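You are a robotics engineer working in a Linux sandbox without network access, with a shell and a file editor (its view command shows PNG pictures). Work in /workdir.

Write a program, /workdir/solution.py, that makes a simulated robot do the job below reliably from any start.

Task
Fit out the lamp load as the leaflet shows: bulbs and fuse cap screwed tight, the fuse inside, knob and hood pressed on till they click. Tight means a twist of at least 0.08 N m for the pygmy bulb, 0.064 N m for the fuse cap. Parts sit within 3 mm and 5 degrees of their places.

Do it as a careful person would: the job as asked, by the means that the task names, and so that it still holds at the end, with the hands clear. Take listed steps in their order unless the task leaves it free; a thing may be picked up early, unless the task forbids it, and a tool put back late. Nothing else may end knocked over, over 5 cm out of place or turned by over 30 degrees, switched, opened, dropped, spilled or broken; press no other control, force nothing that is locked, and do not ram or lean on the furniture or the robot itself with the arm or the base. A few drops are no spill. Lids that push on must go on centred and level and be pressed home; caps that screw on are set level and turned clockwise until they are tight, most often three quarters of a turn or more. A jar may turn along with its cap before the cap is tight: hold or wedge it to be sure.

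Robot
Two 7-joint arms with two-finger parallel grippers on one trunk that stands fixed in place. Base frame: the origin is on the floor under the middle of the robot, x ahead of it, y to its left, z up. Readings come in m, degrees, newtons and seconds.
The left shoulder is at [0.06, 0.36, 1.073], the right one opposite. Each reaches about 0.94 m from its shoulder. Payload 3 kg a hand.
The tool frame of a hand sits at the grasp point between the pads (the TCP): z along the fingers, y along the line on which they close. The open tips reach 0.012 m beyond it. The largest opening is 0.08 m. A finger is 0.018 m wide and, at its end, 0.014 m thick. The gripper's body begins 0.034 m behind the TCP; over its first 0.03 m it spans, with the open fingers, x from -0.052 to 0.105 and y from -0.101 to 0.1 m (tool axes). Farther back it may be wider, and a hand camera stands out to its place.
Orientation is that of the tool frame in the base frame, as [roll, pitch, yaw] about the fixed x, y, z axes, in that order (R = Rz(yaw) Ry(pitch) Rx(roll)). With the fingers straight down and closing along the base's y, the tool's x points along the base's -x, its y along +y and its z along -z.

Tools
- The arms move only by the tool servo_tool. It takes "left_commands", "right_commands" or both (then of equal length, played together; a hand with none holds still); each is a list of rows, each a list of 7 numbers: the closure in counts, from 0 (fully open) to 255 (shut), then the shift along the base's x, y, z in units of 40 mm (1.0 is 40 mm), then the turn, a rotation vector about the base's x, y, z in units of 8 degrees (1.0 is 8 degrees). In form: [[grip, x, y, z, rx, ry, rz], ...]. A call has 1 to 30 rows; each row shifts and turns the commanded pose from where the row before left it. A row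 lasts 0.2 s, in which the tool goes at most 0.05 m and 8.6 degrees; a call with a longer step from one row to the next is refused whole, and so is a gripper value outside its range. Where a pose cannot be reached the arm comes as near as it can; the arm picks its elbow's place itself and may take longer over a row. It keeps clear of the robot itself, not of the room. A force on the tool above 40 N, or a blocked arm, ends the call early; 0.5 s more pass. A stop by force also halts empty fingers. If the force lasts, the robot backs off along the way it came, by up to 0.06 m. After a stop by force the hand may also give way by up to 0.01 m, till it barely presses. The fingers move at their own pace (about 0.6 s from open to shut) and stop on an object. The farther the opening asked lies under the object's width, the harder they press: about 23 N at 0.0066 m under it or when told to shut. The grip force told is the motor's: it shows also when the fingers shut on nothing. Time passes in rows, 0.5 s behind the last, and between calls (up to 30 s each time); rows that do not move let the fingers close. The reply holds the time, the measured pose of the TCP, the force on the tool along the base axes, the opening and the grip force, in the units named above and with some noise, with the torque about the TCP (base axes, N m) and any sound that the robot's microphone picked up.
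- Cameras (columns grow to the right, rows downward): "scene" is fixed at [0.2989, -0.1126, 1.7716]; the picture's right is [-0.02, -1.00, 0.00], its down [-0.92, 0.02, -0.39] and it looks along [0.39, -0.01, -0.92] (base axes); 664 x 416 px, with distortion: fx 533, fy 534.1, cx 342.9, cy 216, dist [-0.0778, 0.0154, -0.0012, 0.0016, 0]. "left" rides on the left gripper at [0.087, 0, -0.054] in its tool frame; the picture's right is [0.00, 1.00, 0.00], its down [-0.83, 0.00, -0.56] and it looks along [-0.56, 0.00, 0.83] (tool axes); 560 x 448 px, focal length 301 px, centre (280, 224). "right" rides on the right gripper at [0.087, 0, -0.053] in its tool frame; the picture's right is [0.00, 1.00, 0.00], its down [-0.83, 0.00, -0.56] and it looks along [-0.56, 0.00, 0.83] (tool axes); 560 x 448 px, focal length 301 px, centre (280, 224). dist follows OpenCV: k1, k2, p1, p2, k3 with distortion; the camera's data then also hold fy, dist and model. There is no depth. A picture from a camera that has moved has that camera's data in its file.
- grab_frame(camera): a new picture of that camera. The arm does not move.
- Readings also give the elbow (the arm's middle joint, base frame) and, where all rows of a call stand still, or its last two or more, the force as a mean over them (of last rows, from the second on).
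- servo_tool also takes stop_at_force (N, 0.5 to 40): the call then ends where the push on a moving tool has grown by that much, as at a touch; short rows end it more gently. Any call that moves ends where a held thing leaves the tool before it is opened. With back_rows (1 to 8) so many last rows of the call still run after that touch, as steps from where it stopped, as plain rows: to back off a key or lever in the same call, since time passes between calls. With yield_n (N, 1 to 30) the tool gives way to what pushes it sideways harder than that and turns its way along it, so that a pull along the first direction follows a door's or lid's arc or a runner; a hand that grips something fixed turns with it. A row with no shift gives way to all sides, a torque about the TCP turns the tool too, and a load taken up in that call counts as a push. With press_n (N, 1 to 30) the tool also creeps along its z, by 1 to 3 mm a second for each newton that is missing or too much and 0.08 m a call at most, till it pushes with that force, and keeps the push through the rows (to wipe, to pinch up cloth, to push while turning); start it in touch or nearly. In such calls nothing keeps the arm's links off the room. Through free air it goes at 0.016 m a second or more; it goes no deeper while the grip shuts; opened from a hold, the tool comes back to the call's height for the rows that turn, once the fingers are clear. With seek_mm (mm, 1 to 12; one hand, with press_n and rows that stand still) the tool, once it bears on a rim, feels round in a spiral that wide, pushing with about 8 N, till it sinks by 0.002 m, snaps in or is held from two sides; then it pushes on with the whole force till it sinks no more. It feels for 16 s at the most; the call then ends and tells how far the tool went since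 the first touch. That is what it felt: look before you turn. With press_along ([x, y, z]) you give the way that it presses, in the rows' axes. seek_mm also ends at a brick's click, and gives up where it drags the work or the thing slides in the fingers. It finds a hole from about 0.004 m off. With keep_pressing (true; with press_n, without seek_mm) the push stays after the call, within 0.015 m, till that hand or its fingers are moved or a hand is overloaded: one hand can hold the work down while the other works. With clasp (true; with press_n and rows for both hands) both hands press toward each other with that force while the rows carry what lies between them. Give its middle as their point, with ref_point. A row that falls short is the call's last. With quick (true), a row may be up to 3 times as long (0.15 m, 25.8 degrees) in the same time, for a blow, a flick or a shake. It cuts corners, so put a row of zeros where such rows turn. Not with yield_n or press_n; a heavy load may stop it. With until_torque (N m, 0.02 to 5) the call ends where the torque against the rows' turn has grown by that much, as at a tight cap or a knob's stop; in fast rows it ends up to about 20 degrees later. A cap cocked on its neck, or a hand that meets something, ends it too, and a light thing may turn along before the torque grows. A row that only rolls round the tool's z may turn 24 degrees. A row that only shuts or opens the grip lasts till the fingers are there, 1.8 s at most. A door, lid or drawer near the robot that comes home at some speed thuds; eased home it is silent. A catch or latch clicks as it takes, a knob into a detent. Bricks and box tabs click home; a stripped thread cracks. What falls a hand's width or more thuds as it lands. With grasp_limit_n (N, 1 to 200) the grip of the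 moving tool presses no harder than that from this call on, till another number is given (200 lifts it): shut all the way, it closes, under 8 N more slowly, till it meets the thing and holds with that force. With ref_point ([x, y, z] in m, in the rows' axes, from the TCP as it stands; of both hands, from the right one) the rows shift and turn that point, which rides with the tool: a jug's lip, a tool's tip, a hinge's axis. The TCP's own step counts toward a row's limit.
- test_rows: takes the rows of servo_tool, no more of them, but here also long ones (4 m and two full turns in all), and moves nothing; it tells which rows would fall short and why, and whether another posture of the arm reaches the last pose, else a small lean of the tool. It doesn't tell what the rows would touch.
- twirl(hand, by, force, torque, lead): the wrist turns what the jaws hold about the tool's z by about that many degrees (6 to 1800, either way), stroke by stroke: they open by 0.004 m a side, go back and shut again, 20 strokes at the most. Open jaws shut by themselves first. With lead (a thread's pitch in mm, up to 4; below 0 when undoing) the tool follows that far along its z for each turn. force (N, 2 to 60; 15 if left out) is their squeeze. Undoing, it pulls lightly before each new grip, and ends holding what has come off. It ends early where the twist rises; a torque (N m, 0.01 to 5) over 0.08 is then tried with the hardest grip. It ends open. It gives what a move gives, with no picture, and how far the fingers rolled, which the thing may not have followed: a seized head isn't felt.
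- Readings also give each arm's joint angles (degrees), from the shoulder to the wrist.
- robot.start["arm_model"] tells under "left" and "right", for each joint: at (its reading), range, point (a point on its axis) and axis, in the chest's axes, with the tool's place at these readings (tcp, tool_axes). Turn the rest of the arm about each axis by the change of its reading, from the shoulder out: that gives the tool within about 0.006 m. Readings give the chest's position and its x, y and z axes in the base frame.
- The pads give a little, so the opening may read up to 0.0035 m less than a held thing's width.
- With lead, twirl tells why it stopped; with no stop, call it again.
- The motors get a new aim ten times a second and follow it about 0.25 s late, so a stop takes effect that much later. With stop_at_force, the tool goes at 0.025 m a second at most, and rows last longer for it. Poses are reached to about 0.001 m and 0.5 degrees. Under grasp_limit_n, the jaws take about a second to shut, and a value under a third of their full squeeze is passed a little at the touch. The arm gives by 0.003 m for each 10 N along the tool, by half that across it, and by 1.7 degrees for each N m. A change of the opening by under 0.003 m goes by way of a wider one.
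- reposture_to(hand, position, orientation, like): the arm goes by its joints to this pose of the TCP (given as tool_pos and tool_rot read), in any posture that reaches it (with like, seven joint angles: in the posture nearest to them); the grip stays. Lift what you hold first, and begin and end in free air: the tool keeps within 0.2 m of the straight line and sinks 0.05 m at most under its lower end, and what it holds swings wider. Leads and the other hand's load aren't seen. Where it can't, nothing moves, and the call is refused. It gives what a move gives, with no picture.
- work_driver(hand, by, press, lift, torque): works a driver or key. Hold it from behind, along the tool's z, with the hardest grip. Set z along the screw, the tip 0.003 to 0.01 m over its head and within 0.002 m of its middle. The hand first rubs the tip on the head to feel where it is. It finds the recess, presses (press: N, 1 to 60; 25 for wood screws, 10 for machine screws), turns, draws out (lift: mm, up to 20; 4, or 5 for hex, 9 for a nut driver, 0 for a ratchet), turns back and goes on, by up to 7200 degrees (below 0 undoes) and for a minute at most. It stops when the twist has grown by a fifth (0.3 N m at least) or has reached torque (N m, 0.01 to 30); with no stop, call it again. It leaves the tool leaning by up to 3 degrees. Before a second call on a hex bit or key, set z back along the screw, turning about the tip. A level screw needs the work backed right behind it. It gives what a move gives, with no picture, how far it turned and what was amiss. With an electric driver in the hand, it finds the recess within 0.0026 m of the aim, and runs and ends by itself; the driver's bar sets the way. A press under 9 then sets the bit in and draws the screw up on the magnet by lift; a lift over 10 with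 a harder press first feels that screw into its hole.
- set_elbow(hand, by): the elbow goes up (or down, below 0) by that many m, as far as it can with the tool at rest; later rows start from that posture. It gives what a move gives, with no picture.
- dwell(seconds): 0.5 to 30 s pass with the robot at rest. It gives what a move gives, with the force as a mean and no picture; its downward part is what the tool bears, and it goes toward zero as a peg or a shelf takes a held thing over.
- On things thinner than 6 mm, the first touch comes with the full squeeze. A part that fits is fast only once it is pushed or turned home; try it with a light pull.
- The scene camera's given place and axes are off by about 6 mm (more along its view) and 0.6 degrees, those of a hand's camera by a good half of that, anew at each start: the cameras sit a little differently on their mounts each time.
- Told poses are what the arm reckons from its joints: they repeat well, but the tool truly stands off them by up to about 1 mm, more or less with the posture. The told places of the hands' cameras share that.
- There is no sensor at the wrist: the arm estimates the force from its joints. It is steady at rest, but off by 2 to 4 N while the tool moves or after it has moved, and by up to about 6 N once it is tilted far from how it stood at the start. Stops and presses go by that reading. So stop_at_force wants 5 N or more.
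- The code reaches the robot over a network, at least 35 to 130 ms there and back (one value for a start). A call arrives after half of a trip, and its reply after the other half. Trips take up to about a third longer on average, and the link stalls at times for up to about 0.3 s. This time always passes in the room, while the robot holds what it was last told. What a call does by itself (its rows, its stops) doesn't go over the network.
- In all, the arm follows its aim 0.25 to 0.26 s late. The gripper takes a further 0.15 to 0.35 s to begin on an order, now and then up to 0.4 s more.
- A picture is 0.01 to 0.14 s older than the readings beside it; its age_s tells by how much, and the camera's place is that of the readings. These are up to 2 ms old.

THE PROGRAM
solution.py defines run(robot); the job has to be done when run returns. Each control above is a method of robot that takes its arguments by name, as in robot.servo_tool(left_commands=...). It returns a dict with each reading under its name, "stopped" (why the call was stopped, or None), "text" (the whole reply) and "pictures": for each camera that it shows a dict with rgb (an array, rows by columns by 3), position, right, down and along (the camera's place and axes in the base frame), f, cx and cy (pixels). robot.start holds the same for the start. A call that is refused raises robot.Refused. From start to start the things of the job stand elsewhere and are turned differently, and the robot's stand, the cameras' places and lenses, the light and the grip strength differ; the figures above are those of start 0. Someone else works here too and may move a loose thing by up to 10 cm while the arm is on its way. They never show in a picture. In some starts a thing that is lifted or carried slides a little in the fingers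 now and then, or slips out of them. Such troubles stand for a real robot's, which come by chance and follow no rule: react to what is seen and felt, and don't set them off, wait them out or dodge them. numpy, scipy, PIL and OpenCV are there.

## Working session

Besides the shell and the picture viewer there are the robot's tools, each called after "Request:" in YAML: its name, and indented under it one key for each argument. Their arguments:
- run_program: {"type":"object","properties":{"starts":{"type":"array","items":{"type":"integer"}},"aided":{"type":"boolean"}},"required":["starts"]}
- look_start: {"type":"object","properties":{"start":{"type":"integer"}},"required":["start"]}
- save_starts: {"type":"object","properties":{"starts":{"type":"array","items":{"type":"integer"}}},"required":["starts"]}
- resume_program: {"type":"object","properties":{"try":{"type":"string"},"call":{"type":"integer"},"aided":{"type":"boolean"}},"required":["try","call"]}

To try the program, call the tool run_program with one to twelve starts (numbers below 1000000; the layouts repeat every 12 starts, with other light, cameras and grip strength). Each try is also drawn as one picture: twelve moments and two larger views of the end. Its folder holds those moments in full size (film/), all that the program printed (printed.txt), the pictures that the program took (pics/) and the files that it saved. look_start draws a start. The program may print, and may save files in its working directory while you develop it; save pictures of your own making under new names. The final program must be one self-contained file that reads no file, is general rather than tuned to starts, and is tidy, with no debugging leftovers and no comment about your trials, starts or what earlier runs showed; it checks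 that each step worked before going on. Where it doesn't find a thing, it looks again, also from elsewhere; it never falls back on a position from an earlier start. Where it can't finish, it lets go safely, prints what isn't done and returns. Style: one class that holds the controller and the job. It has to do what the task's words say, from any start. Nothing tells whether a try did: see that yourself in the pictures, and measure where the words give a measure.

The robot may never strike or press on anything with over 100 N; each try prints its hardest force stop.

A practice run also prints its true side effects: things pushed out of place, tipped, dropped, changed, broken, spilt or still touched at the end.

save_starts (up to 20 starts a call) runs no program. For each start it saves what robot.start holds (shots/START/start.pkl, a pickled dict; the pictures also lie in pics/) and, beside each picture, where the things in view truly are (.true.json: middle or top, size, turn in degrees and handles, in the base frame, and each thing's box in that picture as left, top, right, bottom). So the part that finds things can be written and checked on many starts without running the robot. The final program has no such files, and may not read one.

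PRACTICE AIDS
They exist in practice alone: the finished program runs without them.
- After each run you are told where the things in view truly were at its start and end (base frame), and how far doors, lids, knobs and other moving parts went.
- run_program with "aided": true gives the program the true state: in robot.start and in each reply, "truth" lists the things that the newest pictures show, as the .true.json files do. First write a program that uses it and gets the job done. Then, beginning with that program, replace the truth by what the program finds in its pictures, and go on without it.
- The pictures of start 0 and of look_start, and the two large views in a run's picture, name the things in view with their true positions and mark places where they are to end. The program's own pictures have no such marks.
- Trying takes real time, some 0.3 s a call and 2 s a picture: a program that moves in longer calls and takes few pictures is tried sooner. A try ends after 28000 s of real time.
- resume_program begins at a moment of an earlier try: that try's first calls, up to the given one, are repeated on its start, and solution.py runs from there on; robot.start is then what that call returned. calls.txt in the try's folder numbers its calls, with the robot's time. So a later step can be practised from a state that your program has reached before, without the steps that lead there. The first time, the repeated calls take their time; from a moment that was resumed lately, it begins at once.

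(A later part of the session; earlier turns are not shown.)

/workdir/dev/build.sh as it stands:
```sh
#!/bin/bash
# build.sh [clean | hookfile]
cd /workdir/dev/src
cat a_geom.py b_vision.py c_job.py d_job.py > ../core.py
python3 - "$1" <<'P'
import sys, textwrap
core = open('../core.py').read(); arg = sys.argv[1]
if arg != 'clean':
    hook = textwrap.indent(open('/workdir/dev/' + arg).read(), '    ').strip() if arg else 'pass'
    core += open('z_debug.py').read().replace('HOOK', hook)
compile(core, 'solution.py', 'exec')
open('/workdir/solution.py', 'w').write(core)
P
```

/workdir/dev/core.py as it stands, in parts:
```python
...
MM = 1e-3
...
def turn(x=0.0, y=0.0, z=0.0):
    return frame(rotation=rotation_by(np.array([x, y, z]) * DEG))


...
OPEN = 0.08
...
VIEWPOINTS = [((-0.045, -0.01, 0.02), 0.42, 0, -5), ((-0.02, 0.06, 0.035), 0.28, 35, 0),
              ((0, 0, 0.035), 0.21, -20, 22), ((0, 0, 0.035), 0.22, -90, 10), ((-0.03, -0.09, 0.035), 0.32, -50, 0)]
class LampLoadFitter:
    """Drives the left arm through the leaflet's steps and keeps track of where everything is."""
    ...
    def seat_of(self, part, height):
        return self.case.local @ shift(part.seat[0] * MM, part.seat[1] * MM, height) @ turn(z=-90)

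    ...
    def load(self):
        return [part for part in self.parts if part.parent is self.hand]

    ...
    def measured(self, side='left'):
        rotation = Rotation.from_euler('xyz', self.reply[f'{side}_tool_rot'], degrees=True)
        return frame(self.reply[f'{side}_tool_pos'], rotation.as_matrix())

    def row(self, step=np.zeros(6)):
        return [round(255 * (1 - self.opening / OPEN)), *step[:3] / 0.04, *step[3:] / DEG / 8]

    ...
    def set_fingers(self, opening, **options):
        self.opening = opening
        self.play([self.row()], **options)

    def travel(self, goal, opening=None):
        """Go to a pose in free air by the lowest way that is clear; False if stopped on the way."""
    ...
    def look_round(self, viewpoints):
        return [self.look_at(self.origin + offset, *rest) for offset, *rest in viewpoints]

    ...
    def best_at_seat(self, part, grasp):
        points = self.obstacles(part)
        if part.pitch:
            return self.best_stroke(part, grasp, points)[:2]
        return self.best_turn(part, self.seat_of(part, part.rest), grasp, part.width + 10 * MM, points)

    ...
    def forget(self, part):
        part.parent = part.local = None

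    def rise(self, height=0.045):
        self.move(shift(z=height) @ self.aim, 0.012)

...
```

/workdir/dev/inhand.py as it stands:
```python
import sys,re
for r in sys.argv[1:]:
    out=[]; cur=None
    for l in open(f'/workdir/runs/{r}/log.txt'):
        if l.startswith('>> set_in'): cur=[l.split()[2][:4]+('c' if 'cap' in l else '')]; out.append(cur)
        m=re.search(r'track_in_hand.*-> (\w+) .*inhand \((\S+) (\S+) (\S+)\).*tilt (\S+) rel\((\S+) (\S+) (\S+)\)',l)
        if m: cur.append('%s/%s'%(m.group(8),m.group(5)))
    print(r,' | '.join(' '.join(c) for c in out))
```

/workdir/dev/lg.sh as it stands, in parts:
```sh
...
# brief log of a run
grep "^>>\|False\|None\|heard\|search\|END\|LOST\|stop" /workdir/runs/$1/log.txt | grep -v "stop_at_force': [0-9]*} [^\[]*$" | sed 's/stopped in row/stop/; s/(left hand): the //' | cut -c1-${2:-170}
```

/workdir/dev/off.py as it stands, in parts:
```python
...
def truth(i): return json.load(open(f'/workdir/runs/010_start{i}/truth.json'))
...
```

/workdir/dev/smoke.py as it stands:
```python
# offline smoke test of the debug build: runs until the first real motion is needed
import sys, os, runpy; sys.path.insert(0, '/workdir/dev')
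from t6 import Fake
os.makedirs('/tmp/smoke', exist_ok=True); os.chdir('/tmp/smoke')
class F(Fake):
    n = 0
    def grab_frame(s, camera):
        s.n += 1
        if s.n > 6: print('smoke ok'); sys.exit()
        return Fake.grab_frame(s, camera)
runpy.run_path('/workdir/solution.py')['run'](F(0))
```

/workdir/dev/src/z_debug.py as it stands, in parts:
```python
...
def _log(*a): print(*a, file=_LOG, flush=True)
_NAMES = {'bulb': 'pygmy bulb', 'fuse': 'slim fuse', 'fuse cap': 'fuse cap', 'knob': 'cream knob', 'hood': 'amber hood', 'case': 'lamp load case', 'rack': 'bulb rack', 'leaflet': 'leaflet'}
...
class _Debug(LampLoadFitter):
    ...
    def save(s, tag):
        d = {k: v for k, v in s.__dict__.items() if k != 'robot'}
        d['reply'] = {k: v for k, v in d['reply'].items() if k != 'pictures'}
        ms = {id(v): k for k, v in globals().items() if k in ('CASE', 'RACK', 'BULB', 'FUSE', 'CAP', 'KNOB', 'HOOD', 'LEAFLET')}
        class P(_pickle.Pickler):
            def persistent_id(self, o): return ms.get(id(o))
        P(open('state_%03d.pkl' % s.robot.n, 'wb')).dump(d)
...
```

```bash
cd /workdir/runs; python3 ../dev/inhand.py 020_start*; for s in 020_start*; do echo == $s; grep "False\|None\|LOST" $s/log.txt | grep -v "^ track .*False  *LOST" | cut -c1-170 | head -5; done; grep -c "^>> pick" 020_start*/log.txt
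```

```text
020_start20 bulb -16.4/0 -17.0/0 -16.7/1 -16.3/1 | bulb -15.9/0 -16.0/0 -16.0/0 -16.0/0 | bulb -15.6/0 -15.9/1 | fuse -13.8/1 -13.6/0 -13.9/0 -13.9/0 | fusec -10.1/0 -10.1/1 -10.6/1 -10.6/1 | knob -9.8/0 -9.7/0 -9.0/0 | hood -29.9/0 -29.7/0 -29.7/0 -29.2/0
020_start21 bulb -15.9/0 -15.5/1 | bulb -16.1/0 -16.1/0 | bulb -16.2/0 -15.8/1 -15.7/1 -15.7/1 | fuse -13.4/0 -13.1/0 -13.9/0 -13.9/0 | fusec -8.7/0 -9.1/1 -9.5/1 -9.3/1 | knob -8.4/1 -8.5/1 -8.8/1 -8.6/1 | hood -29.6/0 -29.3/0 -29.1/0 -28.8/0
020_start22 bulb -15.3/1 -15.8/0 | bulb -16.2/0 -15.6/0 -16.0/0 -16.2/0 | bulb -14.9/0 -15.0/1 | fuse -13.8/0 -13.5/0 -13.9/0 | fusec -8.5/0 -9.4/0 -8.9/1 -9.4/1 | knob -7.7/0 -6.9/0 | hood -28.3/0 -28.9/0 -28.6/0 -27.5/0
020_start23 bulb -17.4/0 -17.2/0 -17.2/0 -17.2/0 | bulb -23.1/2 | bulb -23.2/1 -22.3/1 | bulb -17.4/0 -17.0/1 -16.6/1 -16.7/1 | fuse -14.1/0 -15.0/0 -14.5/0 | fusec -10.8/0 -10.4/1 -9.6/1 | knob -10.7/3 -10.1/3 -10.1/2 | hood -29.2/0 -29.3/0 -29.1/0
020_start24 bulb -17.0/0 -16.1/0 | bulb -15.9/0 -16.1/0 | bulb -16.2/0 -17.0/0 -16.1/1 | fuse -13.6/0 -14.3/1 | fusec -9.8/0 -9.9/1 -10.3/1 -10.2/1 | knob -9.4/1 -9.3/1 | hood -28.1/0 -28.7/1 -28.3/1 -28.8/1
020_start25 bulb -19.4/0 -19.2/0 -19.1/0 | bulb -19.2/0 -19.5/0 | bulb -19.5/0 -19.0/0 -19.3/0 -19.3/0 | fuse -16.5/0 -17.0/0 -16.8/0 -16.8/0 | fusec -13.0/0 -12.9/1 -12.1/1 -12.5/1 | knob -11.5/0 -12.1/0 -12.4/0 -12.5/0 | hood | hood -31.6/1 -32.1/0 -31.5/0 -31.2/0
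020_start26 bulb -19.2/0 -19.2/1 | bulb -16.6/0 -17.0/0 -16.1/0 -16.6/0 | bulb -17.1/0 -16.8/0 -16.3/1 -16.7/0 | fuse -15.0/1 -14.1/0 -14.5/0 | fusec -12.9/0 -13.0/1 -12.4/1 -13.6/1 | knob -9.8/0 -9.0/0 -9.3/0 -9.4/1 | hood -29.2/0 | hood -28.9/0 -28.7/0 -28.5/0
020_start27 bulb -16.6/0 -16.0/0 -16.1/0 -16.0/0 | bulb -16.6/0 -15.9/0 | bulb -15.9/0 -16.2/1 | fuse -14.3/0 -14.1/0 -13.7/0 | fusec -10.4/1 -10.7/1 -10.2/1 -10.8/1 | knob -9.5/0 -9.0/1 | hood -29.2/0 -29.3/0 -29.4/0 -29.4/0
== 020_start20
 track hood -> False 0.33/147 0.36/150 (736.6 -86.9 738.9) h-0.7 t0.1  err(-91.4 32.1 -1.1) true yaw 0.0 tilt 0 
 track hood -> False 0.10/118 0.29/118 (736.6 -86.9 738.9) h-0.7 t0.1  err(-91.4 32.1 -1.1) true yaw 0.0 tilt 0 
 track hood -> False 0.06/462 0.13/458 (736.6 -86.9 738.9) h-0.7 t0.1  err(-91.4 32.1 -1.1) true yaw 0.0 tilt 0 
== 020_start21
== 020_start22
 track fuse cap -> False 0.04/130 0.06/128 (666.5 138.9 738.6) h-0.7 t0.0  err(6.5 63.9 -1.1) true yaw -84.0 tilt 0 
 track fuse cap -> False 0.00/43 0.00/43 (666.5 138.9 738.6) h-0.7 t0.0  err(6.5 63.9 -1.1) true yaw -84.0 tilt 0 
 track fuse cap -> False 0.00/244 0.00/231 (666.5 138.9 738.6) h-0.7 t0.0  err(6.5 63.9 -1.1) true yaw -84.0 tilt 0 
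== 020_start23
 track fuse cap -> False 0.11/125 0.14/124 (683.3 86.0 739.6) h0.0 t0.0  err(39.3 -35.0 -0.0) true yaw -108.0 tilt 0 
 track fuse cap -> False 0.00/42 0.00/42 (683.3 86.0 739.6) h0.0 t0.0  err(39.3 -35.0 -0.0) true yaw -108.0 tilt 0 
 track fuse cap -> False 0.00/378 0.00/375 (683.3 86.0 739.6) h0.0 t0.0  err(39.3 -35.0 -0.0) true yaw -108.0 tilt 0 
== 020_start24
== 020_start25
== 020_start26
== 020_start27
020_start20/log.txt:8
020_start21/log.txt:7
020_start22/log.txt:8
020_start23/log.txt:8
020_start24/log.txt:7
020_start25/log.txt:8
020_start26/log.txt:7
020_start27/log.txt:7
```

```bash
cd /workdir/runs; awk '/^>> pick hood/{c++} c>=1' 020_start25/log.txt | sed 's/stopped in row/stop/; s/(left hand): the //' | cut -c1-200 | head -42; echo; grep -B12 -A6 "rel(.*-23.1)" 020_start23/log.txt | cut -c1-220
```

```text
>> pick hood #168 237s wall 315
 plan_pick hood ->   (740.9 -94.3 741.5) h4.8 t0.0  err(-0.0 -0.3 1.5) true yaw 5.0 tilt 0 
   #169 240s servo9  (726.1 -95.4 856.6) 30/5 F 0.9 0.3 -1.1 Mz -0.13 w67.1 0.0 off 0.1 0.1 0.1|-0.2 0.1 -0.0 
   #170 grab_frame
 track hood -> True 0.97/131 0.97/131 (740.3 -94.4 741.5) h4.8 t0.0  err(-0.7 -0.4 1.5) true yaw 5.0 tilt 0 
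   #171 241s servo2  (726.2 -96.1 843.8) 30/5 F 1.1 0.1 0.0 Mz -0.08 w67.1 0.1 off 0.8 -0.4 0.3|-0.3 0.1 -0.0 
   #172 243s servo7 {'stop_at_force': 8} (725.6 -96.0 811.0) 30/5 F 0.9 -0.8 -0.2 Mz 0.1 w67.1 0.0 off 0.2 -0.3 -0.5|-0.3 0.1 -0.0 
   #173 243s servo1  (725.7 -95.9 811.2) 30/5 F 1.2 -0.7 -0.4 Mz -0.02 w67.1 0.1 off 0.3 -0.2 -0.3|-0.3 0.1 -0.0 
   #174 grab_frame
 track hood -> True 0.97/86 0.97/86 (740.5 -94.4 741.8) h4.8 t0.1  err(-0.5 -0.5 1.8) true yaw 5.0 tilt 0 
 track hood -> True 0.98/216 0.98/216 (740.5 -94.4 741.6) h4.8 t0.0  err(-0.6 -0.4 1.6) true yaw 5.0 tilt 0 
   #175 245s servo2  (725.7 -95.9 811.1) 30/5 F 1.1 -0.3 -0.4 Mz -0.06 w67.1 0.0 off 0.2 -0.2 -0.5|-0.3 0.1 -0.0 
   #176 246s servo1 {'grasp_limit_n': 200} (725.6 -95.9 811.1) 30/5 F 1.0 -0.5 -0.1 Mz 0.07 w52.9 27.4 off 0.1 -0.2 -0.5|-0.3 0.1 -0.0 
>> set_in hood #176 246s wall 324
   #177 249s servo26  (726.1 -95.0 908.5) 30/5 F 1.2 -0.7 0.4 Mz -0.16 w0.0 13.7 off -90.9 -169.3 -17.7|-0.3 -0.3 95.3 ['stop 9 held thing left the tool; the commanded pose is now the measured one']
>> survey  #177 249s wall 326
   #178 251s servo8  (623.6 51.8 1075.9) -5/-0 F -0.8 0.8 -0.5 Mz -0.26 w79.7 0.1 off -0.3 -0.4 -0.2|0.0 0.3 -0.1 
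   #179 grab_frame
 track case -> True 0.94/284 0.94/284 (794.2 59.9 741.6) h-0.5 t0.0  err(-0.8 -0.1 3.4) true yaw -90.0 tilt 0 
 track rack -> True 0.97/187 0.97/187 (804.6 202.3 741.7) h173.0 t0.0  err(-0.4 0.3 1.7) true yaw -97.0 tilt 0 
 track hood -> False  LOST  TRUE [([0.729, -0.098, 0.78], 0)] 
   #180 253s servo7  (714.2 81.3 962.9) -0/35 F -0.1 1.4 0.1 Mz -0.37 w79.7 0.0 off 0.0 -0.3 -0.6|0.0 0.3 -0.1 
   #181 grab_frame
   #182 256s servo10  (721.6 86.3 884.5) 22/-20 F 0.9 -1.3 -1.9 Mz -0.13 w79.7 0.1 off -0.7 -1.1 -0.6|-0.0 0.2 0.1 
   #183 grab_frame
   #184 259s servo11  (791.1 120.2 904.7) 10/-90 F -0.5 1.7 -1.6 Mz -0.1 w79.7 0.0 off -0.8 -0.6 -0.8|0.2 -0.1 -0.1 
   #185 grab_frame
   #186 261s servo7  (701.9 42.9 996.1) -0/-50 F 0.6 -0.9 -0.1 Mz -0.21 w79.7 0.1 off -0.3 -0.5 -0.4|0.2 0.1 -0.2 
   #187 grab_frame
 track case -> True 0.94/2021 0.94/2021 (794.3 60.0 741.6) h-0.4 t0.2  err(-0.7 -0.2 3.4) true yaw -90.0 tilt 0 
 track rack -> True 0.95/957 0.95/957 (804.9 202.2 741.8) h173.0 t0.2  err(-0.1 0.2 1.8) true yaw -97.0 tilt 0 
 track hood -> False  LOST  TRUE [([0.729, -0.098, 0.78], 0)] 
 track leaflet -> True 0.59/463 0.59/464 (804.2 -175.8 742.5) h-0.1 t0.2   
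 search hood -> True 0.93/485 0.93/485 0.93/485 0.93/485 0.54/482 (729.1 -98.6 741.2) h2.7 t0.1  err(0.2 -0.6 1.2) true yaw 3.0 tilt 0 cpu 8.9
>> pick hood #187 261s wall 349
 plan_pick hood ->   (729.1 -98.6 741.2) h2.7 t0.1  err(0.2 -0.6 1.2) true yaw 3.0 tilt 0 
   #188 273s servo10  (713.5 -99.8 856.2) 30/3 F 0.8 -0.7 -0.6 Mz -0.13 w66.6 0.0 off -0.7 -0.5 -0.1|-0.1 0.0 -0.2 
   #189 grab_frame
 track hood -> True 0.96/132 0.96/132 (728.5 -98.2 741.7) h2.7 t0.0  err(-0.5 -0.2 1.7) true yaw 3.0 tilt 0 
   #190 274s servo2  (712.7 -99.6 843.0) 30/3 F 0.9 -1.0 -0.7 Mz 0.08 w66.6 0.1 off -0.8 -0.6 -0.7|-0.1 0.1 -0.2 
   #191 276s servo7 {'stop_at_force': 8} (713.3 -99.4 810.8) 30/3 F 1.9 -1.2 0.6 Mz -0.14 w66.6 0.0 off -0.2 -0.4 -0.9|-0.1 0.1 -0.2 
   #192 277s servo1  (713.2 -99.3 810.8) 30/3 F 2.1 -1.0 0.5 Mz -0.13 w66.6 0.0 off -0.3 -0.3 -0.9|-0.1 0.1 -0.2 

 track bulb -> True 0.92/85 0.92/85 (749.0 199.0 743.9) h0.4 t0.0  err(0.0 1.0 -0.1) true yaw -91.0 tilt 0 
   #42 86s servo2  (749.4 199.3 819.8) 20/-9 F 0.5 1.5 1.5 Mz 0.01 w40.0 0.0 off 0.4 0.3 -0.1|-0.2 -0.1 0.1 ['head pan, tilt: [5.4, 41.2]']
   #43 88s servo7 {'stop_at_force': 8} (749.2 199.0 787.5) 20/-9 F 0.3 1.3 0.4 Mz -0.1 w40.0 0.1 off 0.2 0.0 -0.4|-0.2 -0.1 0.1 ['head pan, tilt: [5.4, 41.2]']
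   #44 88s servo1  (749.2 199.2 787.7) 20/-10 F 0.6 1.3 0.4 Mz -0.1 w40.0 0.2 off 0.2 0.2 -0.2|-0.2 -0.1 -0.0 ['head pan, tilt: [5.4, 41.2]']
   #45 grab_frame
 track bulb -> True 0.85/117 0.87/117 (748.8 199.0 743.8) h0.5 t0.0  err(-0.2 1.0 -0.3) true yaw -91.0 tilt 0 
 track bulb -> True 0.89/202 0.89/202 (749.0 199.0 743.8) h0.2 t0.0  err(0.0 1.0 -0.2) true yaw -91.0 tilt 0 
   #46 90s servo2  (749.2 199.2 787.7) 20/-9 F 0.5 1.6 0.6 Mz -0.14 w40.0 0.1 off 0.2 0.2 -0.1|-0.2 -0.1 0.3 ['head pan, tilt: [5.4, 41.2]']
   #47 92s servo1 {'grasp_limit_n': 15} (749.2 199.2 787.6) 20/-10 F 0.3 1.5 1.3 Mz -0.13 w25.1 15.1 off 0.2 0.2 -0.2|-0.2 -0.1 0.2 ['head pan, tilt: [5.4, 41.2]']
>> set_in bulb #47 92s wall 147
   #48 95s servo12  (816.5 104.6 860.0) 20/30 F 0.9 1.4 0.0 Mz -0.12 w24.8 14.6 off -0.3 0.1 -0.3|-0.2 -0.2 0.1 ['head pan, tilt: [5.4, 41.2]']
   #49 grab_frame
 track_in_hand bulb -> True 0.48/103 0.92/107 (816.6 104.2 810.5) h30.0 t0.8 inhand (17.2 -0.3 46.5) h0.1 t159.7 err(-0.6 0.5 0.5) true yaw -47.0 tilt 2 rel(0.8 -0.8 -23.1) 
 track case -> True 0.85/632 0.85/632 (795.1 60.8 739.6) h-0.1 t0.1  err(0.1 0.8 1.4) true yaw -90.0 tilt 0 
>> set_in bulb #49 95s wall 152
   #50 97s servo7  (817.2 104.8 866.1) 20/30 F 1.5 1.1 -0.2 Mz -0.13 w24.8 14.4 off 0.0 -0.1 0.0|-0.2 -0.4 0.2 ['head pan, tilt: [5.4, 41.2]']
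   #51 grab_frame
 track_in_hand bulb -> True 0.95/106 0.94/106 (817.4 104.6 816.6) h30.0 t0.8 inhand (17.1 -0.5 46.5) h0.0 t159.7 err(0.1 0.9 0.5) true yaw -47.0 tilt 1 rel(0.2 -1.0 -23.2) 
 track case -> True 0.87/637 0.87/637 (795.1 60.8 739.7) h-0.1 t0.1  err(0.1 0.8 1.5) true yaw -90.0 tilt 0 
```

```bash
cd /workdir/dev; cat off.py; cat t6.py; python3 - <<'E'
import json
L=[json.loads(l) for l in open('/workdir/runs/016_start1/truth.jsonl')]
for t in L[-1][1]:
    if t['name'] in('slim fuse','fuse cap','amber hood','cream knob','lamp load case'): print(t)
E
ls ../runs/020_start23 ../runs/020_start23/pics | head -30; du -sh ../runs; df -h /workdir | tail -1
```

```text
"""offline helpers"""
import sys, json, glob, pickle, time
sys.path.insert(0, '/workdir/dev')
import numpy as np, cv2
def picture(f):
    if f.endswith('.pkl'): return pickle.load(open(f, 'rb'))[0]
    p = json.load(open(f[:-4] + '.json')); p['rgb'] = cv2.imread(f)[:, :, ::-1]; return p
def survey_files(i): return sorted(glob.glob(f'/workdir/runs/010_start{i}/pics/*_left.png'))[1:]
def truth(i): return json.load(open(f'/workdir/runs/010_start{i}/truth.json'))
exec(open('/workdir/dev/src/a_geom.py').read() + open('/workdir/dev/src/b_vision.py').read())
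_s = pickle.load(open('/workdir/shots/0/start.pkl', 'rb'))
CAM = inv(frame(_s['left_tool_pos'], Rotation.from_euler('xyz', _s['left_tool_rot'], degrees=True).as_matrix())) @ read_picture(_s['pictures']['left']).camera
def load(f, opening=0.08):
    v = read_picture(picture(f)); v.tool = v.camera @ inv(CAM); v.fingers = v.hand = hand_bodies(v.tool, opening)[:2]; return v
def draw(view, mount, items, sc=2, others=(), rot=True, hand=True):
    im = cv2.resize(np.clip(view.image[:, :, ::-1] * 1.3, 0, 255).astype(np.uint8), None, fx=sc, fy=sc, interpolation=cv2.INTER_CUBIC)
    cam = view.camera @ mount
    for model, pose in items:
        pts, n = trace(view, cam, model, pose, [o for o in list(others) + (view.hand if hand else []) if o[1] is not pose], 3)
        for u, v in (project(view, cam, apply(pose, pts)) + 0.5) * sc - 0.5:
            cv2.circle(im, (int(u * 16), int(v * 16)), 12, (0, 255, 0), -1, cv2.LINE_AA, 4)
    return im[::-1, ::-1] if rot else im
def fmt(T): return '(%.1f %.1f %.1f) yaw %.2f tilt %.2f' % (*(T[:3, 3] * 1e3), heading(T), tilt(T))
def fm(m): s = step_between(np.eye(4), m); return str((s[:3] * 1e3).round(2)) + str((s[3:] / DEG).round(2))
def state(path):
    import core
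    class U(pickle.Unpickler):
        def persistent_load(self, k): return getattr(core, k)
    j = core.LampLoadFitter.__new__(core.LampLoadFitter); j.__dict__.update(U(open('/workdir/runs/' + path, 'rb')).load()); return j
def pics(run): return sorted(glob.glob(f'/workdir/runs/{run}/pics/*_left.png'))
def grabs(run): return [int(l.split()[0][1:]) for l in open(f'/workdir/runs/{run}/log.txt') if l.strip().endswith('grab_frame')]
def pic(run, n):
    g = grabs(run); return pics(run)[-len(g):][g.index(n)]
# offline: first survey and pick plans on the saved survey pictures
import sys, time, pickle, numpy as np
from off import picture, survey_files, truth, fmt
import core; from core import *
class Fake:
    Refused = KeyError
    def __init__(s, i):
        s.start = pickle.load(open(f'/workdir/shots/{i}/start.pkl', 'rb')); s.f = survey_files(i); s.k = -1
    def servo_tool(s, **kw): return s.start
    def grab_frame(s, camera): s.k += 1; return {'pictures': {'left': picture(s.f[s.k % 5])}}
N = {'bulb': 'pygmy bulb', 'fuse': 'slim fuse', 'fuse cap': 'fuse cap', 'knob': 'cream knob', 'hood': 'amber hood', 'case': 'lamp load case', 'rack': 'bulb rack'}
def setup(i):
    j = LampLoadFitter(Fake(i)); views = j.find_case(); t0 = time.time(); j.survey(views); j.dt = time.time() - t0; j.views = views
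    return j
if __name__ == '__main__':
  for i in map(int, sys.argv[1:]):
    j = setup(i); line = '%d %.1fs ' % (i, j.dt)
    for t in j.things:
        if not j.is_located(t): line += t.name + ' LOST; '; continue
        m = apply(j.pose_of(t), t.model.middle)
        if t.name == 'leaflet': line += 'leaflet ' + fmt(t.local)[:31] + ' %.2f; ' % j.refine(t, t.local, j.views).support; continue
        e = min(norm((np.array(x['centre']) - m)[:2]) for x in truth(i) if x['name'] == N[t.name])
        line += '%s %.1f; ' % (t.name, e * 1e3)
    print(line); line = '   '
    for p in j.bulbs + [j.fuse, j.cap, j.knob, j.hood]:
        t0 = time.time()
        try:
            g, spin = j.plan_pick(p); tool = j.pose_of(p) @ turn(z=spin) @ g
            at = j.best_stroke(p, g, j.obstacles(p)) if p.pitch else j.best_at_seat(p, g)
            line += '%s L%.0f z%.0f x%.0f h%.0f c%.1f>%s c%.1f %.1fs| ' % (p.name[-4:], 180 - tilt(g), g[2, 3] * 1e3, g[0, 3] * 1e3, heading(tool), j.crowding(tool, p.width + .014, j.obstacles()), (at[1] - 90, *at[2:]), at[0], time.time() - t0)
        except RuntimeError as e: line += str(e)
        j.put(p, j.seat_of(p, p.home), j.case); p.done = True
    print(line.replace('np.int64', ''))
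../runs/020_start23:
calls.txt
film
film.png
log.txt
pics
printed.txt
solution.py
state_001.pkl
state_011.pkl
state_013.pkl
state_021.pkl
state_037.pkl
state_039.pkl
state_047.pkl
state_049.pkl
state_058.pkl
state_060.pkl
state_068.pkl
state_084.pkl
state_086.pkl
state_096.pkl
state_104.pkl
state_106.pkl
state_108.pkl
state_110.pkl
state_120.pkl
state_128.pkl
state_141.pkl
state_143.pkl
754M	../runs
/dev/vda        252G  2.2G   79G   3% /Traceback (most recent call last):
  File "<stdin>", line 2, in <module>
FileNotFoundError: [Errno 2] No such file or directory: '/workdir/runs/016_start1/truth.jsonl'
```

```bash
cd /workdir/dev; python3 - <<'E'
import json
L=[json.loads(l) for l in open('/workdir/runs/020_start23/truth.jsonl')]
for t in L[1][1]:
    if t['name'] in('slim fuse','fuse cap','amber hood','cream knob','lamp load case'): print(t)
E
grep -c "head pan" ../runs/020_start*/log.txt; head -c 1500 ../runs/020_start23/calls.txt | head -3; ls ../runs/020_start23/pics | head -5; python3 - <<'E'
import pickle
for i in range(20):
    s=pickle.load(open(f'/workdir/shots/{i}/start.pkl','rb'))
    print(i, list(s['pictures']), s['chest position'], s.get('head pan, tilt'), s['left_tool_pos'], s['arm_model']['left']['point'][0])
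E
```

```text
{'name': 'slim fuse', 'centre': [0.843, 0.196, 0.76], 'size': [0.006, 0.006, 0.032], 'yaw': -91.0, 'tilt': 0, 'foot_top_z': [0.744, 0.776]}
{'name': 'fuse cap', 'centre': [0.684, 0.086, 0.753], 'size': [0.024, 0.024, 0.027], 'yaw': -103.0, 'tilt': 0, 'foot_top_z': [0.74, 0.767]}
{'name': 'cream knob', 'centre': [0.712, 0.008, 0.749], 'size': [0.025, 0.025, 0.018], 'yaw': -88.0, 'tilt': 0, 'foot_top_z': [0.74, 0.758]}
{'name': 'amber hood', 'centre': [0.809, -0.099, 0.78], 'size': [0.148, 0.053, 0.08], 'yaw': 6.0, 'tilt': 0, 'foot_top_z': [0.74, 0.82]}
{'name': 'lamp load case', 'centre': [0.795, 0.06, 0.772], 'size': [0.19, 0.105, 0.065], 'yaw': -90.0, 'tilt': 0, 'foot_top_z': [0.74, 0.805]}
../runs/020_start20/log.txt:0
../runs/020_start21/log.txt:0
../runs/020_start22/log.txt:137
../runs/020_start23/log.txt:137
../runs/020_start24/log.txt:0
../runs/020_start25/log.txt:0
../runs/020_start26/log.txt:0
../runs/020_start27/log.txt:124
1 2.3 s servo_tool
2 4.5 s servo_tool
3 4.7 s grab_frame
000_left.json
000_left.png
000_right.json
000_right.png
000_scene.json
0 ['scene', 'right', 'left'] [0.0, -0.0001, 1.0729] None [0.5115, 0.2805, 1.0754] [0.06, 0.36, 0.0]
1 ['scene', 'right', 'left'] [0.0001, -0.0001, 1.0731] None [0.48, 0.2946, 1.1018] [0.06, 0.36, 0.0]
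2 ['scene', 'right', 'left'] [0.0001, -0.0002, 1.0729] None [0.6025, 0.3515, 1.0036] [0.06, 0.36, 0.0]
3 ['scene', 'right', 'left'] [-0.0001, -0.0001, 1.0731] None [0.6111, 0.3096, 1.0815] [0.06, 0.36, 0.0]
4 ['scene', 'right', 'left'] [-0.0001, 0.0001, 1.0732] None [0.5789, 0.3286, 1.0468] [0.06, 0.36, 0.0]
5 ['scene', 'right', 'left'] [0.0, -0.0001, 1.073] None [0.5759, 0.316, 1.0487] [0.06, 0.36, 0.0]
6 ['scene', 'right', 'left'] [-0.0002, -0.0002, 1.0729] None [0.5114, 0.3787, 1.0726] [0.06, 0.36, 0.0]
7 ['scene', 'right', 'left'] [-0.0002, -0.0001, 1.0729] None [0.4575, 0.273, 0.9942] [0.06, 0.36, 0.0]
8 ['scene', 'right', 'left'] [-0.0, 0.0, 1.073] None [0.5713, 0.3041, 1.0991] [0.06, 0.36, 0.0]
9 ['scene', 'right', 'left'] [0.0001, 0.0, 1.073] None [0.5993, 0.2993, 1.0901] [0.06, 0.36, 0.0]
10 ['scene', 'right', 'left'] [-0.0, 0.0, 1.0731] None [0.5221, 0.2578, 1.0556] [0.06, 0.36, 0.0]
11 ['scene', 'right', 'left'] [0.0001, 0.0001, 1.0731] None [0.5679, 0.261, 0.9958] [0.06, 0.36, 0.0]
12 ['scene', 'right', 'left'] [0.0, 0.0, 1.0731] None [0.5429, 0.2858, 1.0618] [0.06, 0.36, 0.0]
13 ['scene', 'right', 'left'] [0.0, 0.0001, 1.0728] None [0.4731, 0.3313, 1.071] [0.06, 0.36, 0.0]
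14 ['scene', 'right', 'left'] [0.0002, 0.0, 1.0729] None [0.5093, 0.376, 1.0606] [0.06, 0.36, 0.0]
15 ['scene', 'right', 'left'] [0.0001, -0.0001, 1.0732] [-0.6, 42.7] [0.5168, 0.2546, 1.0004] [0.06, 0.36, 0.0]
16 ['scene', 'right', 'left'] [0.0, -0.0, 1.073] None [0.4756, 0.3027, 1.0514] [0.06, 0.36, 0.0]
17 ['scene', 'right', 'left'] [0.0, -0.0001, 1.0727] [0.8, 41.3] [0.3307, 0.681, 1.0352] [0.06, 0.36, 0.0]
18 ['scene', 'right', 'left'] [0.0002, 0.0, 1.073] None [0.4427, 0.3248, 1.0919] [0.06, 0.36, 0.0]
19 ['scene', 'right', 'left'] [-0.0001, -0.0002, 1.073] None [0.4713, 0.2906, 1.0259] [0.06, 0.36, 0.0]
```

Request:
save_starts:
  starts: [22,23,27,28,29,30,31,32,33,34,35,36,37,38,39,40,41,42,43,44]

```text
shots/22: start.pkl, pics/000_scene.true.json, pics/000_right.true.json, pics/000_left.true.json
shots/23: start.pkl, pics/000_scene.true.json, pics/000_right.true.json, pics/000_left.true.json
shots/27: start.pkl, pics/000_scene.true.json, pics/000_right.true.json, pics/000_left.true.json
shots/28: start.pkl, pics/000_scene.true.json, pics/000_right.true.json, pics/000_left.true.json
shots/29: start.pkl, pics/000_scene.true.json, pics/000_right.true.json, pics/000_left.true.json
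shots/30: start.pkl, pics/000_scene.true.json, pics/000_right.true.json, pics/000_left.true.json
shots/31: start.pkl, pics/000_scene.true.json, pics/000_right.true.json, pics/000_left.true.json
shots/32: start.pkl, pics/000_scene.true.json, pics/000_right.true.json, pics/000_left.true.json
shots/33: start.pkl, pics/000_scene.true.json, pics/000_right.true.json, pics/000_left.true.json
shots/34: start.pkl, pics/000_scene.true.json, pics/000_right.true.json, pics/000_left.true.json
shots/35: start.pkl, pics/000_scene.true.json, pics/000_right.true.json, pics/000_left.true.json
shots/36: start.pkl, pics/000_scene.true.json, pics/000_right.true.json, pics/000_left.true.json
shots/37: start.pkl, pics/000_scene.true.json, pics/000_right.true.json, pics/000_left.true.json
shots/38: start.pkl, pics/000_scene.true.json, pics/000_right.true.json, pics/000_left.true.json
shots/39: start.pkl, pics/000_scene.true.json, pics/000_right.true.json, pics/000_left.true.json
shots/40: start.pkl, pics/000_scene.true.json, pics/000_right.true.json, pics/000_left.true.json
shots/41: start.pkl, pics/000_scene.true.json, pics/000_right.true.json, pics/000_left.true.json
shots/42: start.pkl, pics/000_scene.true.json, pics/000_right.true.json, pics/000_left.true.json
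shots/43: start.pkl, pics/000_scene.true.json, pics/000_right.true.json, pics/000_left.true.json
shots/44: start.pkl, pics/000_scene.true.json, pics/000_right.true.json, pics/000_left.true.json
```

```bash
cd /workdir/dev; python3 - <<'E'
import pickle,os
for i in sorted(map(int,os.listdir('/workdir/shots'))):
    s=pickle.load(open(f'/workdir/shots/{i}/start.pkl','rb'))
    if i<15 and i not in (0,1): continue
    print(i, s.get('head pan, tilt'), 'L',s['left_tool_pos'], [round(a) for a in s['left_tool_rot']], [round(a) for a in s['left_joint angles']], 'R', s['right_tool_pos'], [round(a) for a in s['right_tool_rot']], s['left_grip_width'])
E
```

```text
0 None L [0.5115, 0.2805, 1.0754] [180, 0, -180] [4, -16, 6, 135, 2, 60, 9] R [0.5289, -0.2057, 1.0391] [180, 0, -180] 0.0799
1 None L [0.48, 0.2946, 1.1018] [-180, 0, -180] [4, -23, 5, 138, 2, 65, 7] R [0.5857, -0.2081, 1.0997] [180, 0, -180] 0.0799
15 [-0.6, 42.7] L [0.5168, 0.2546, 1.0004] [180, 0, 180] [7, -8, 6, 139, 1, 49, 12] R [0.5414, -0.1301, 1.0274] [180, 0, -180] 0.0799
16 None L [0.4756, 0.3027, 1.0514] [-180, 0, -180] [4, -21, 4, 144, 2, 57, 6] R [0.532, -0.126, 1.1018] [-180, 0, -180] 0.08
17 [0.8, 41.3] L [0.3307, 0.681, 1.0352] [-180, 0, -180] [-50, -20, 0, 145, 0, 54, -50] R [0.6, -0.1819, 1.0172] [180, 0, 180] 0.0801
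18 None L [0.4427, 0.3248, 1.0919] [-180, 0, -180] [3, -30, 2, 145, 1, 65, 4] R [0.6015, -0.2225, 1.0318] [-180, 0, 180] 0.0801
19 None L [0.4713, 0.2906, 1.0259] [180, 0, 180] [4, -20, 5, 146, 2, 53, 8] R [0.5765, -0.1322, 1.0927] [180, 0, -180] 0.0799
22 [6.5, 41.8] L [0.4218, 0.308, 1.0946] [-180, 0, -180] [4, -34, 4, 148, 2, 66, 6] R [0.5386, -0.1014, 1.0077] [180, 0, 180] 0.0799
23 [5.4, 41.2] L [0.5387, 0.2768, 1.0878] [180, 0, -180] [4, -11, 5, 129, 1, 62, 9] R [0.6406, -0.1277, 1.0583] [-180, 0, -180] 0.08
27 [7.0, 42.9] L [0.4939, 0.3143, 1.0123] [180, 0, 180] [1, -15, 5, 144, 2, 51, 5] R [0.5871, -0.2192, 1.0628] [180, 0, -180] 0.0799
28 None L [0.5548, 0.3192, 1.0802] [-180, 0, 180] [1, -9, 4, 128, 1, 62, 4] R [0.6663, -0.1934, 1.0042] [-180, 0, -180] 0.0799
29 None L [0.5813, 0.3375, 0.9977] [-180, 0, -180] [3, 1, 0, 129, 0, 50, 2] R [0.5305, -0.1474, 1.0535] [-180, 0, 180] 0.08
30 None L [0.5748, 0.314, 1.0135] [180, 0, 180] [4, -1, 1, 129, 0, 52, 5] R [0.5155, -0.1554, 1.0415] [180, 0, 180] 0.0801
31 None L [0.4897, 0.3402, 1.0585] [180, 0, -180] [2, -19, 1, 141, 0, 58, 2] R [0.5168, -0.1297, 0.9935] [180, 0, -180] 0.08
32 None L [0.5143, 0.2825, 1.0753] [180, 0, -180] [4, -15, 5, 134, 2, 60, 8] R [0.6012, -0.1346, 1.0489] [-180, 0, -180] 0.0801
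33 None L [0.5709, 0.3464, 1.0011] [-180, 0, 180] [2, -1, -1, 131, 0, 50, 2] R [0.612, -0.1243, 1.0381] [180, 0, -180] 0.08
34 None L [0.4537, 0.272, 1.0306] [-180, 0, 180] [5, -22, 7, 148, 3, 54, 10] R [0.5426, -0.1871, 1.0787] [-180, 0, 180] 0.08
35 None L [0.5188, 0.3145, 1.064] [-180, 0, -180] [1, -14, 5, 136, 1, 59, 4] R [0.573, -0.1245, 1.0691] [180, 0, -180] 0.08
36 None L [0.5254, 0.2444, 1.0373] [180, 0, -180] [8, -9, 6, 135, 1, 55, 13] R [0.5787, -0.118, 1.0517] [180, 0, 180] 0.0799
37 [-1.8, 43.3] L [0.5262, 0.2957, 1.0856] [-180, 0, 180] [1, -14, 6, 132, 2, 62, 6] R [0.5078, -0.0884, 1.0229] [180, 0, 180] 0.0801
38 None L [0.5311, 0.3321, 1.0605] [180, 0, 180] [0, -12, 3, 134, 1, 58, 3] R [0.6644, -0.1427, 1.0153] [180, 0, 180] 0.08
39 None L [0.5758, 0.3577, 1.0667] [-180, 0, -180] [0, -5, 0, 125, 0, 60, 0] R [0.6214, -0.2177, 1.0856] [-180, 0, 180] 0.0801
40 None L [0.5465, 0.3704, 1.0841] [-180, 0, -180] [-2, -11, 0, 129, 0, 62, -1] R [0.5442, -0.1051, 0.9942] [-180, 0, -180] 0.08
41 None L [0.5624, 0.2614, 1.0795] [180, 0, -180] [5, -6, 6, 125, 1, 62, 10] R [0.5826, -0.1916, 1.051] [-180, 0, -180] 0.08
42 None L [0.4571, 0.2983, 1.0252] [-180, 0, -180] [4, -22, 5, 149, 2, 53, 7] R [0.6427, -0.1393, 0.9938] [-180, 0, -180] 0.0799
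43 [2.5, 42.0] L [0.4568, 0.2839, 1.0622] [-180, 0, -180] [5, -25, 6, 145, 3, 59, 9] R [0.5518, -0.1817, 1.0709] [-180, 0, 180] 0.08
44 None L [0.4998, 0.3463, 1.0321] [180, 0, 180] [1, -16, 0, 142, 0, 54, 2] R [0.5904, -0.1159, 1.0855] [-180, 0, 180] 0.0801
```

```bash
cd /workdir/dev; cat > h_drop.py <<'E'
def _skip(s, part): s.set_fingers(part.width + 7 * MM); s.rise(); part.done = True
_Debug.screw = _skip
_rng = np.random.default_rng(int(robot.start['left_tool_pos'][0] * 1e4))
_set_in = _Debug.set_in
def _drop(s, part):
    if _rng.random() > 0.65: return _set_in(s, part)
    grasp = inv(part.local); cost, spin = s.best_at_seat(part, grasp)
    def play(rows, **o):
        k = int(_rng.integers(2, len(rows))); _log('DROP', part.name, k, len(rows))
        rows = [r if i < k else [round(255 * (1 - (part.width + 3 * MM) / OPEN))] + r[1:] for i, r in enumerate(rows)]
        s.opening = part.width + 3 * MM
        return LampLoadFitter.play(s, rows[:k + 4] + [s.row()] * 2)
    s.play = play
    try: s.travel(s.seat_of(part, part.clear + 12 * MM) @ turn(z=spin) @ grasp)
    finally: del s.play
    s.aim = s.measured(); s.forget(part); s.rise(0.04); s.save('drop')
    n = s.robot.n; s.look_round(VIEWPOINTS)
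    _log('FELL', part.name, n, [t for t in s.robot.truth if t['name'] == _NAMES[part.name]])
    part.done = True
_Debug.set_in = _drop
_asm = _Debug.assemble
def _try(s, part):
    try: _asm(s, part)
    except RuntimeError as e:
        _log('FAILED', e); part.done = True
        if s.load(): s.set_fingers(OPEN); s.forget(part)
_Debug.assemble = _try
E
./build.sh h_drop.py; python3 smoke.py 2>&1 | tail -1
```

```text
smoke ok
```

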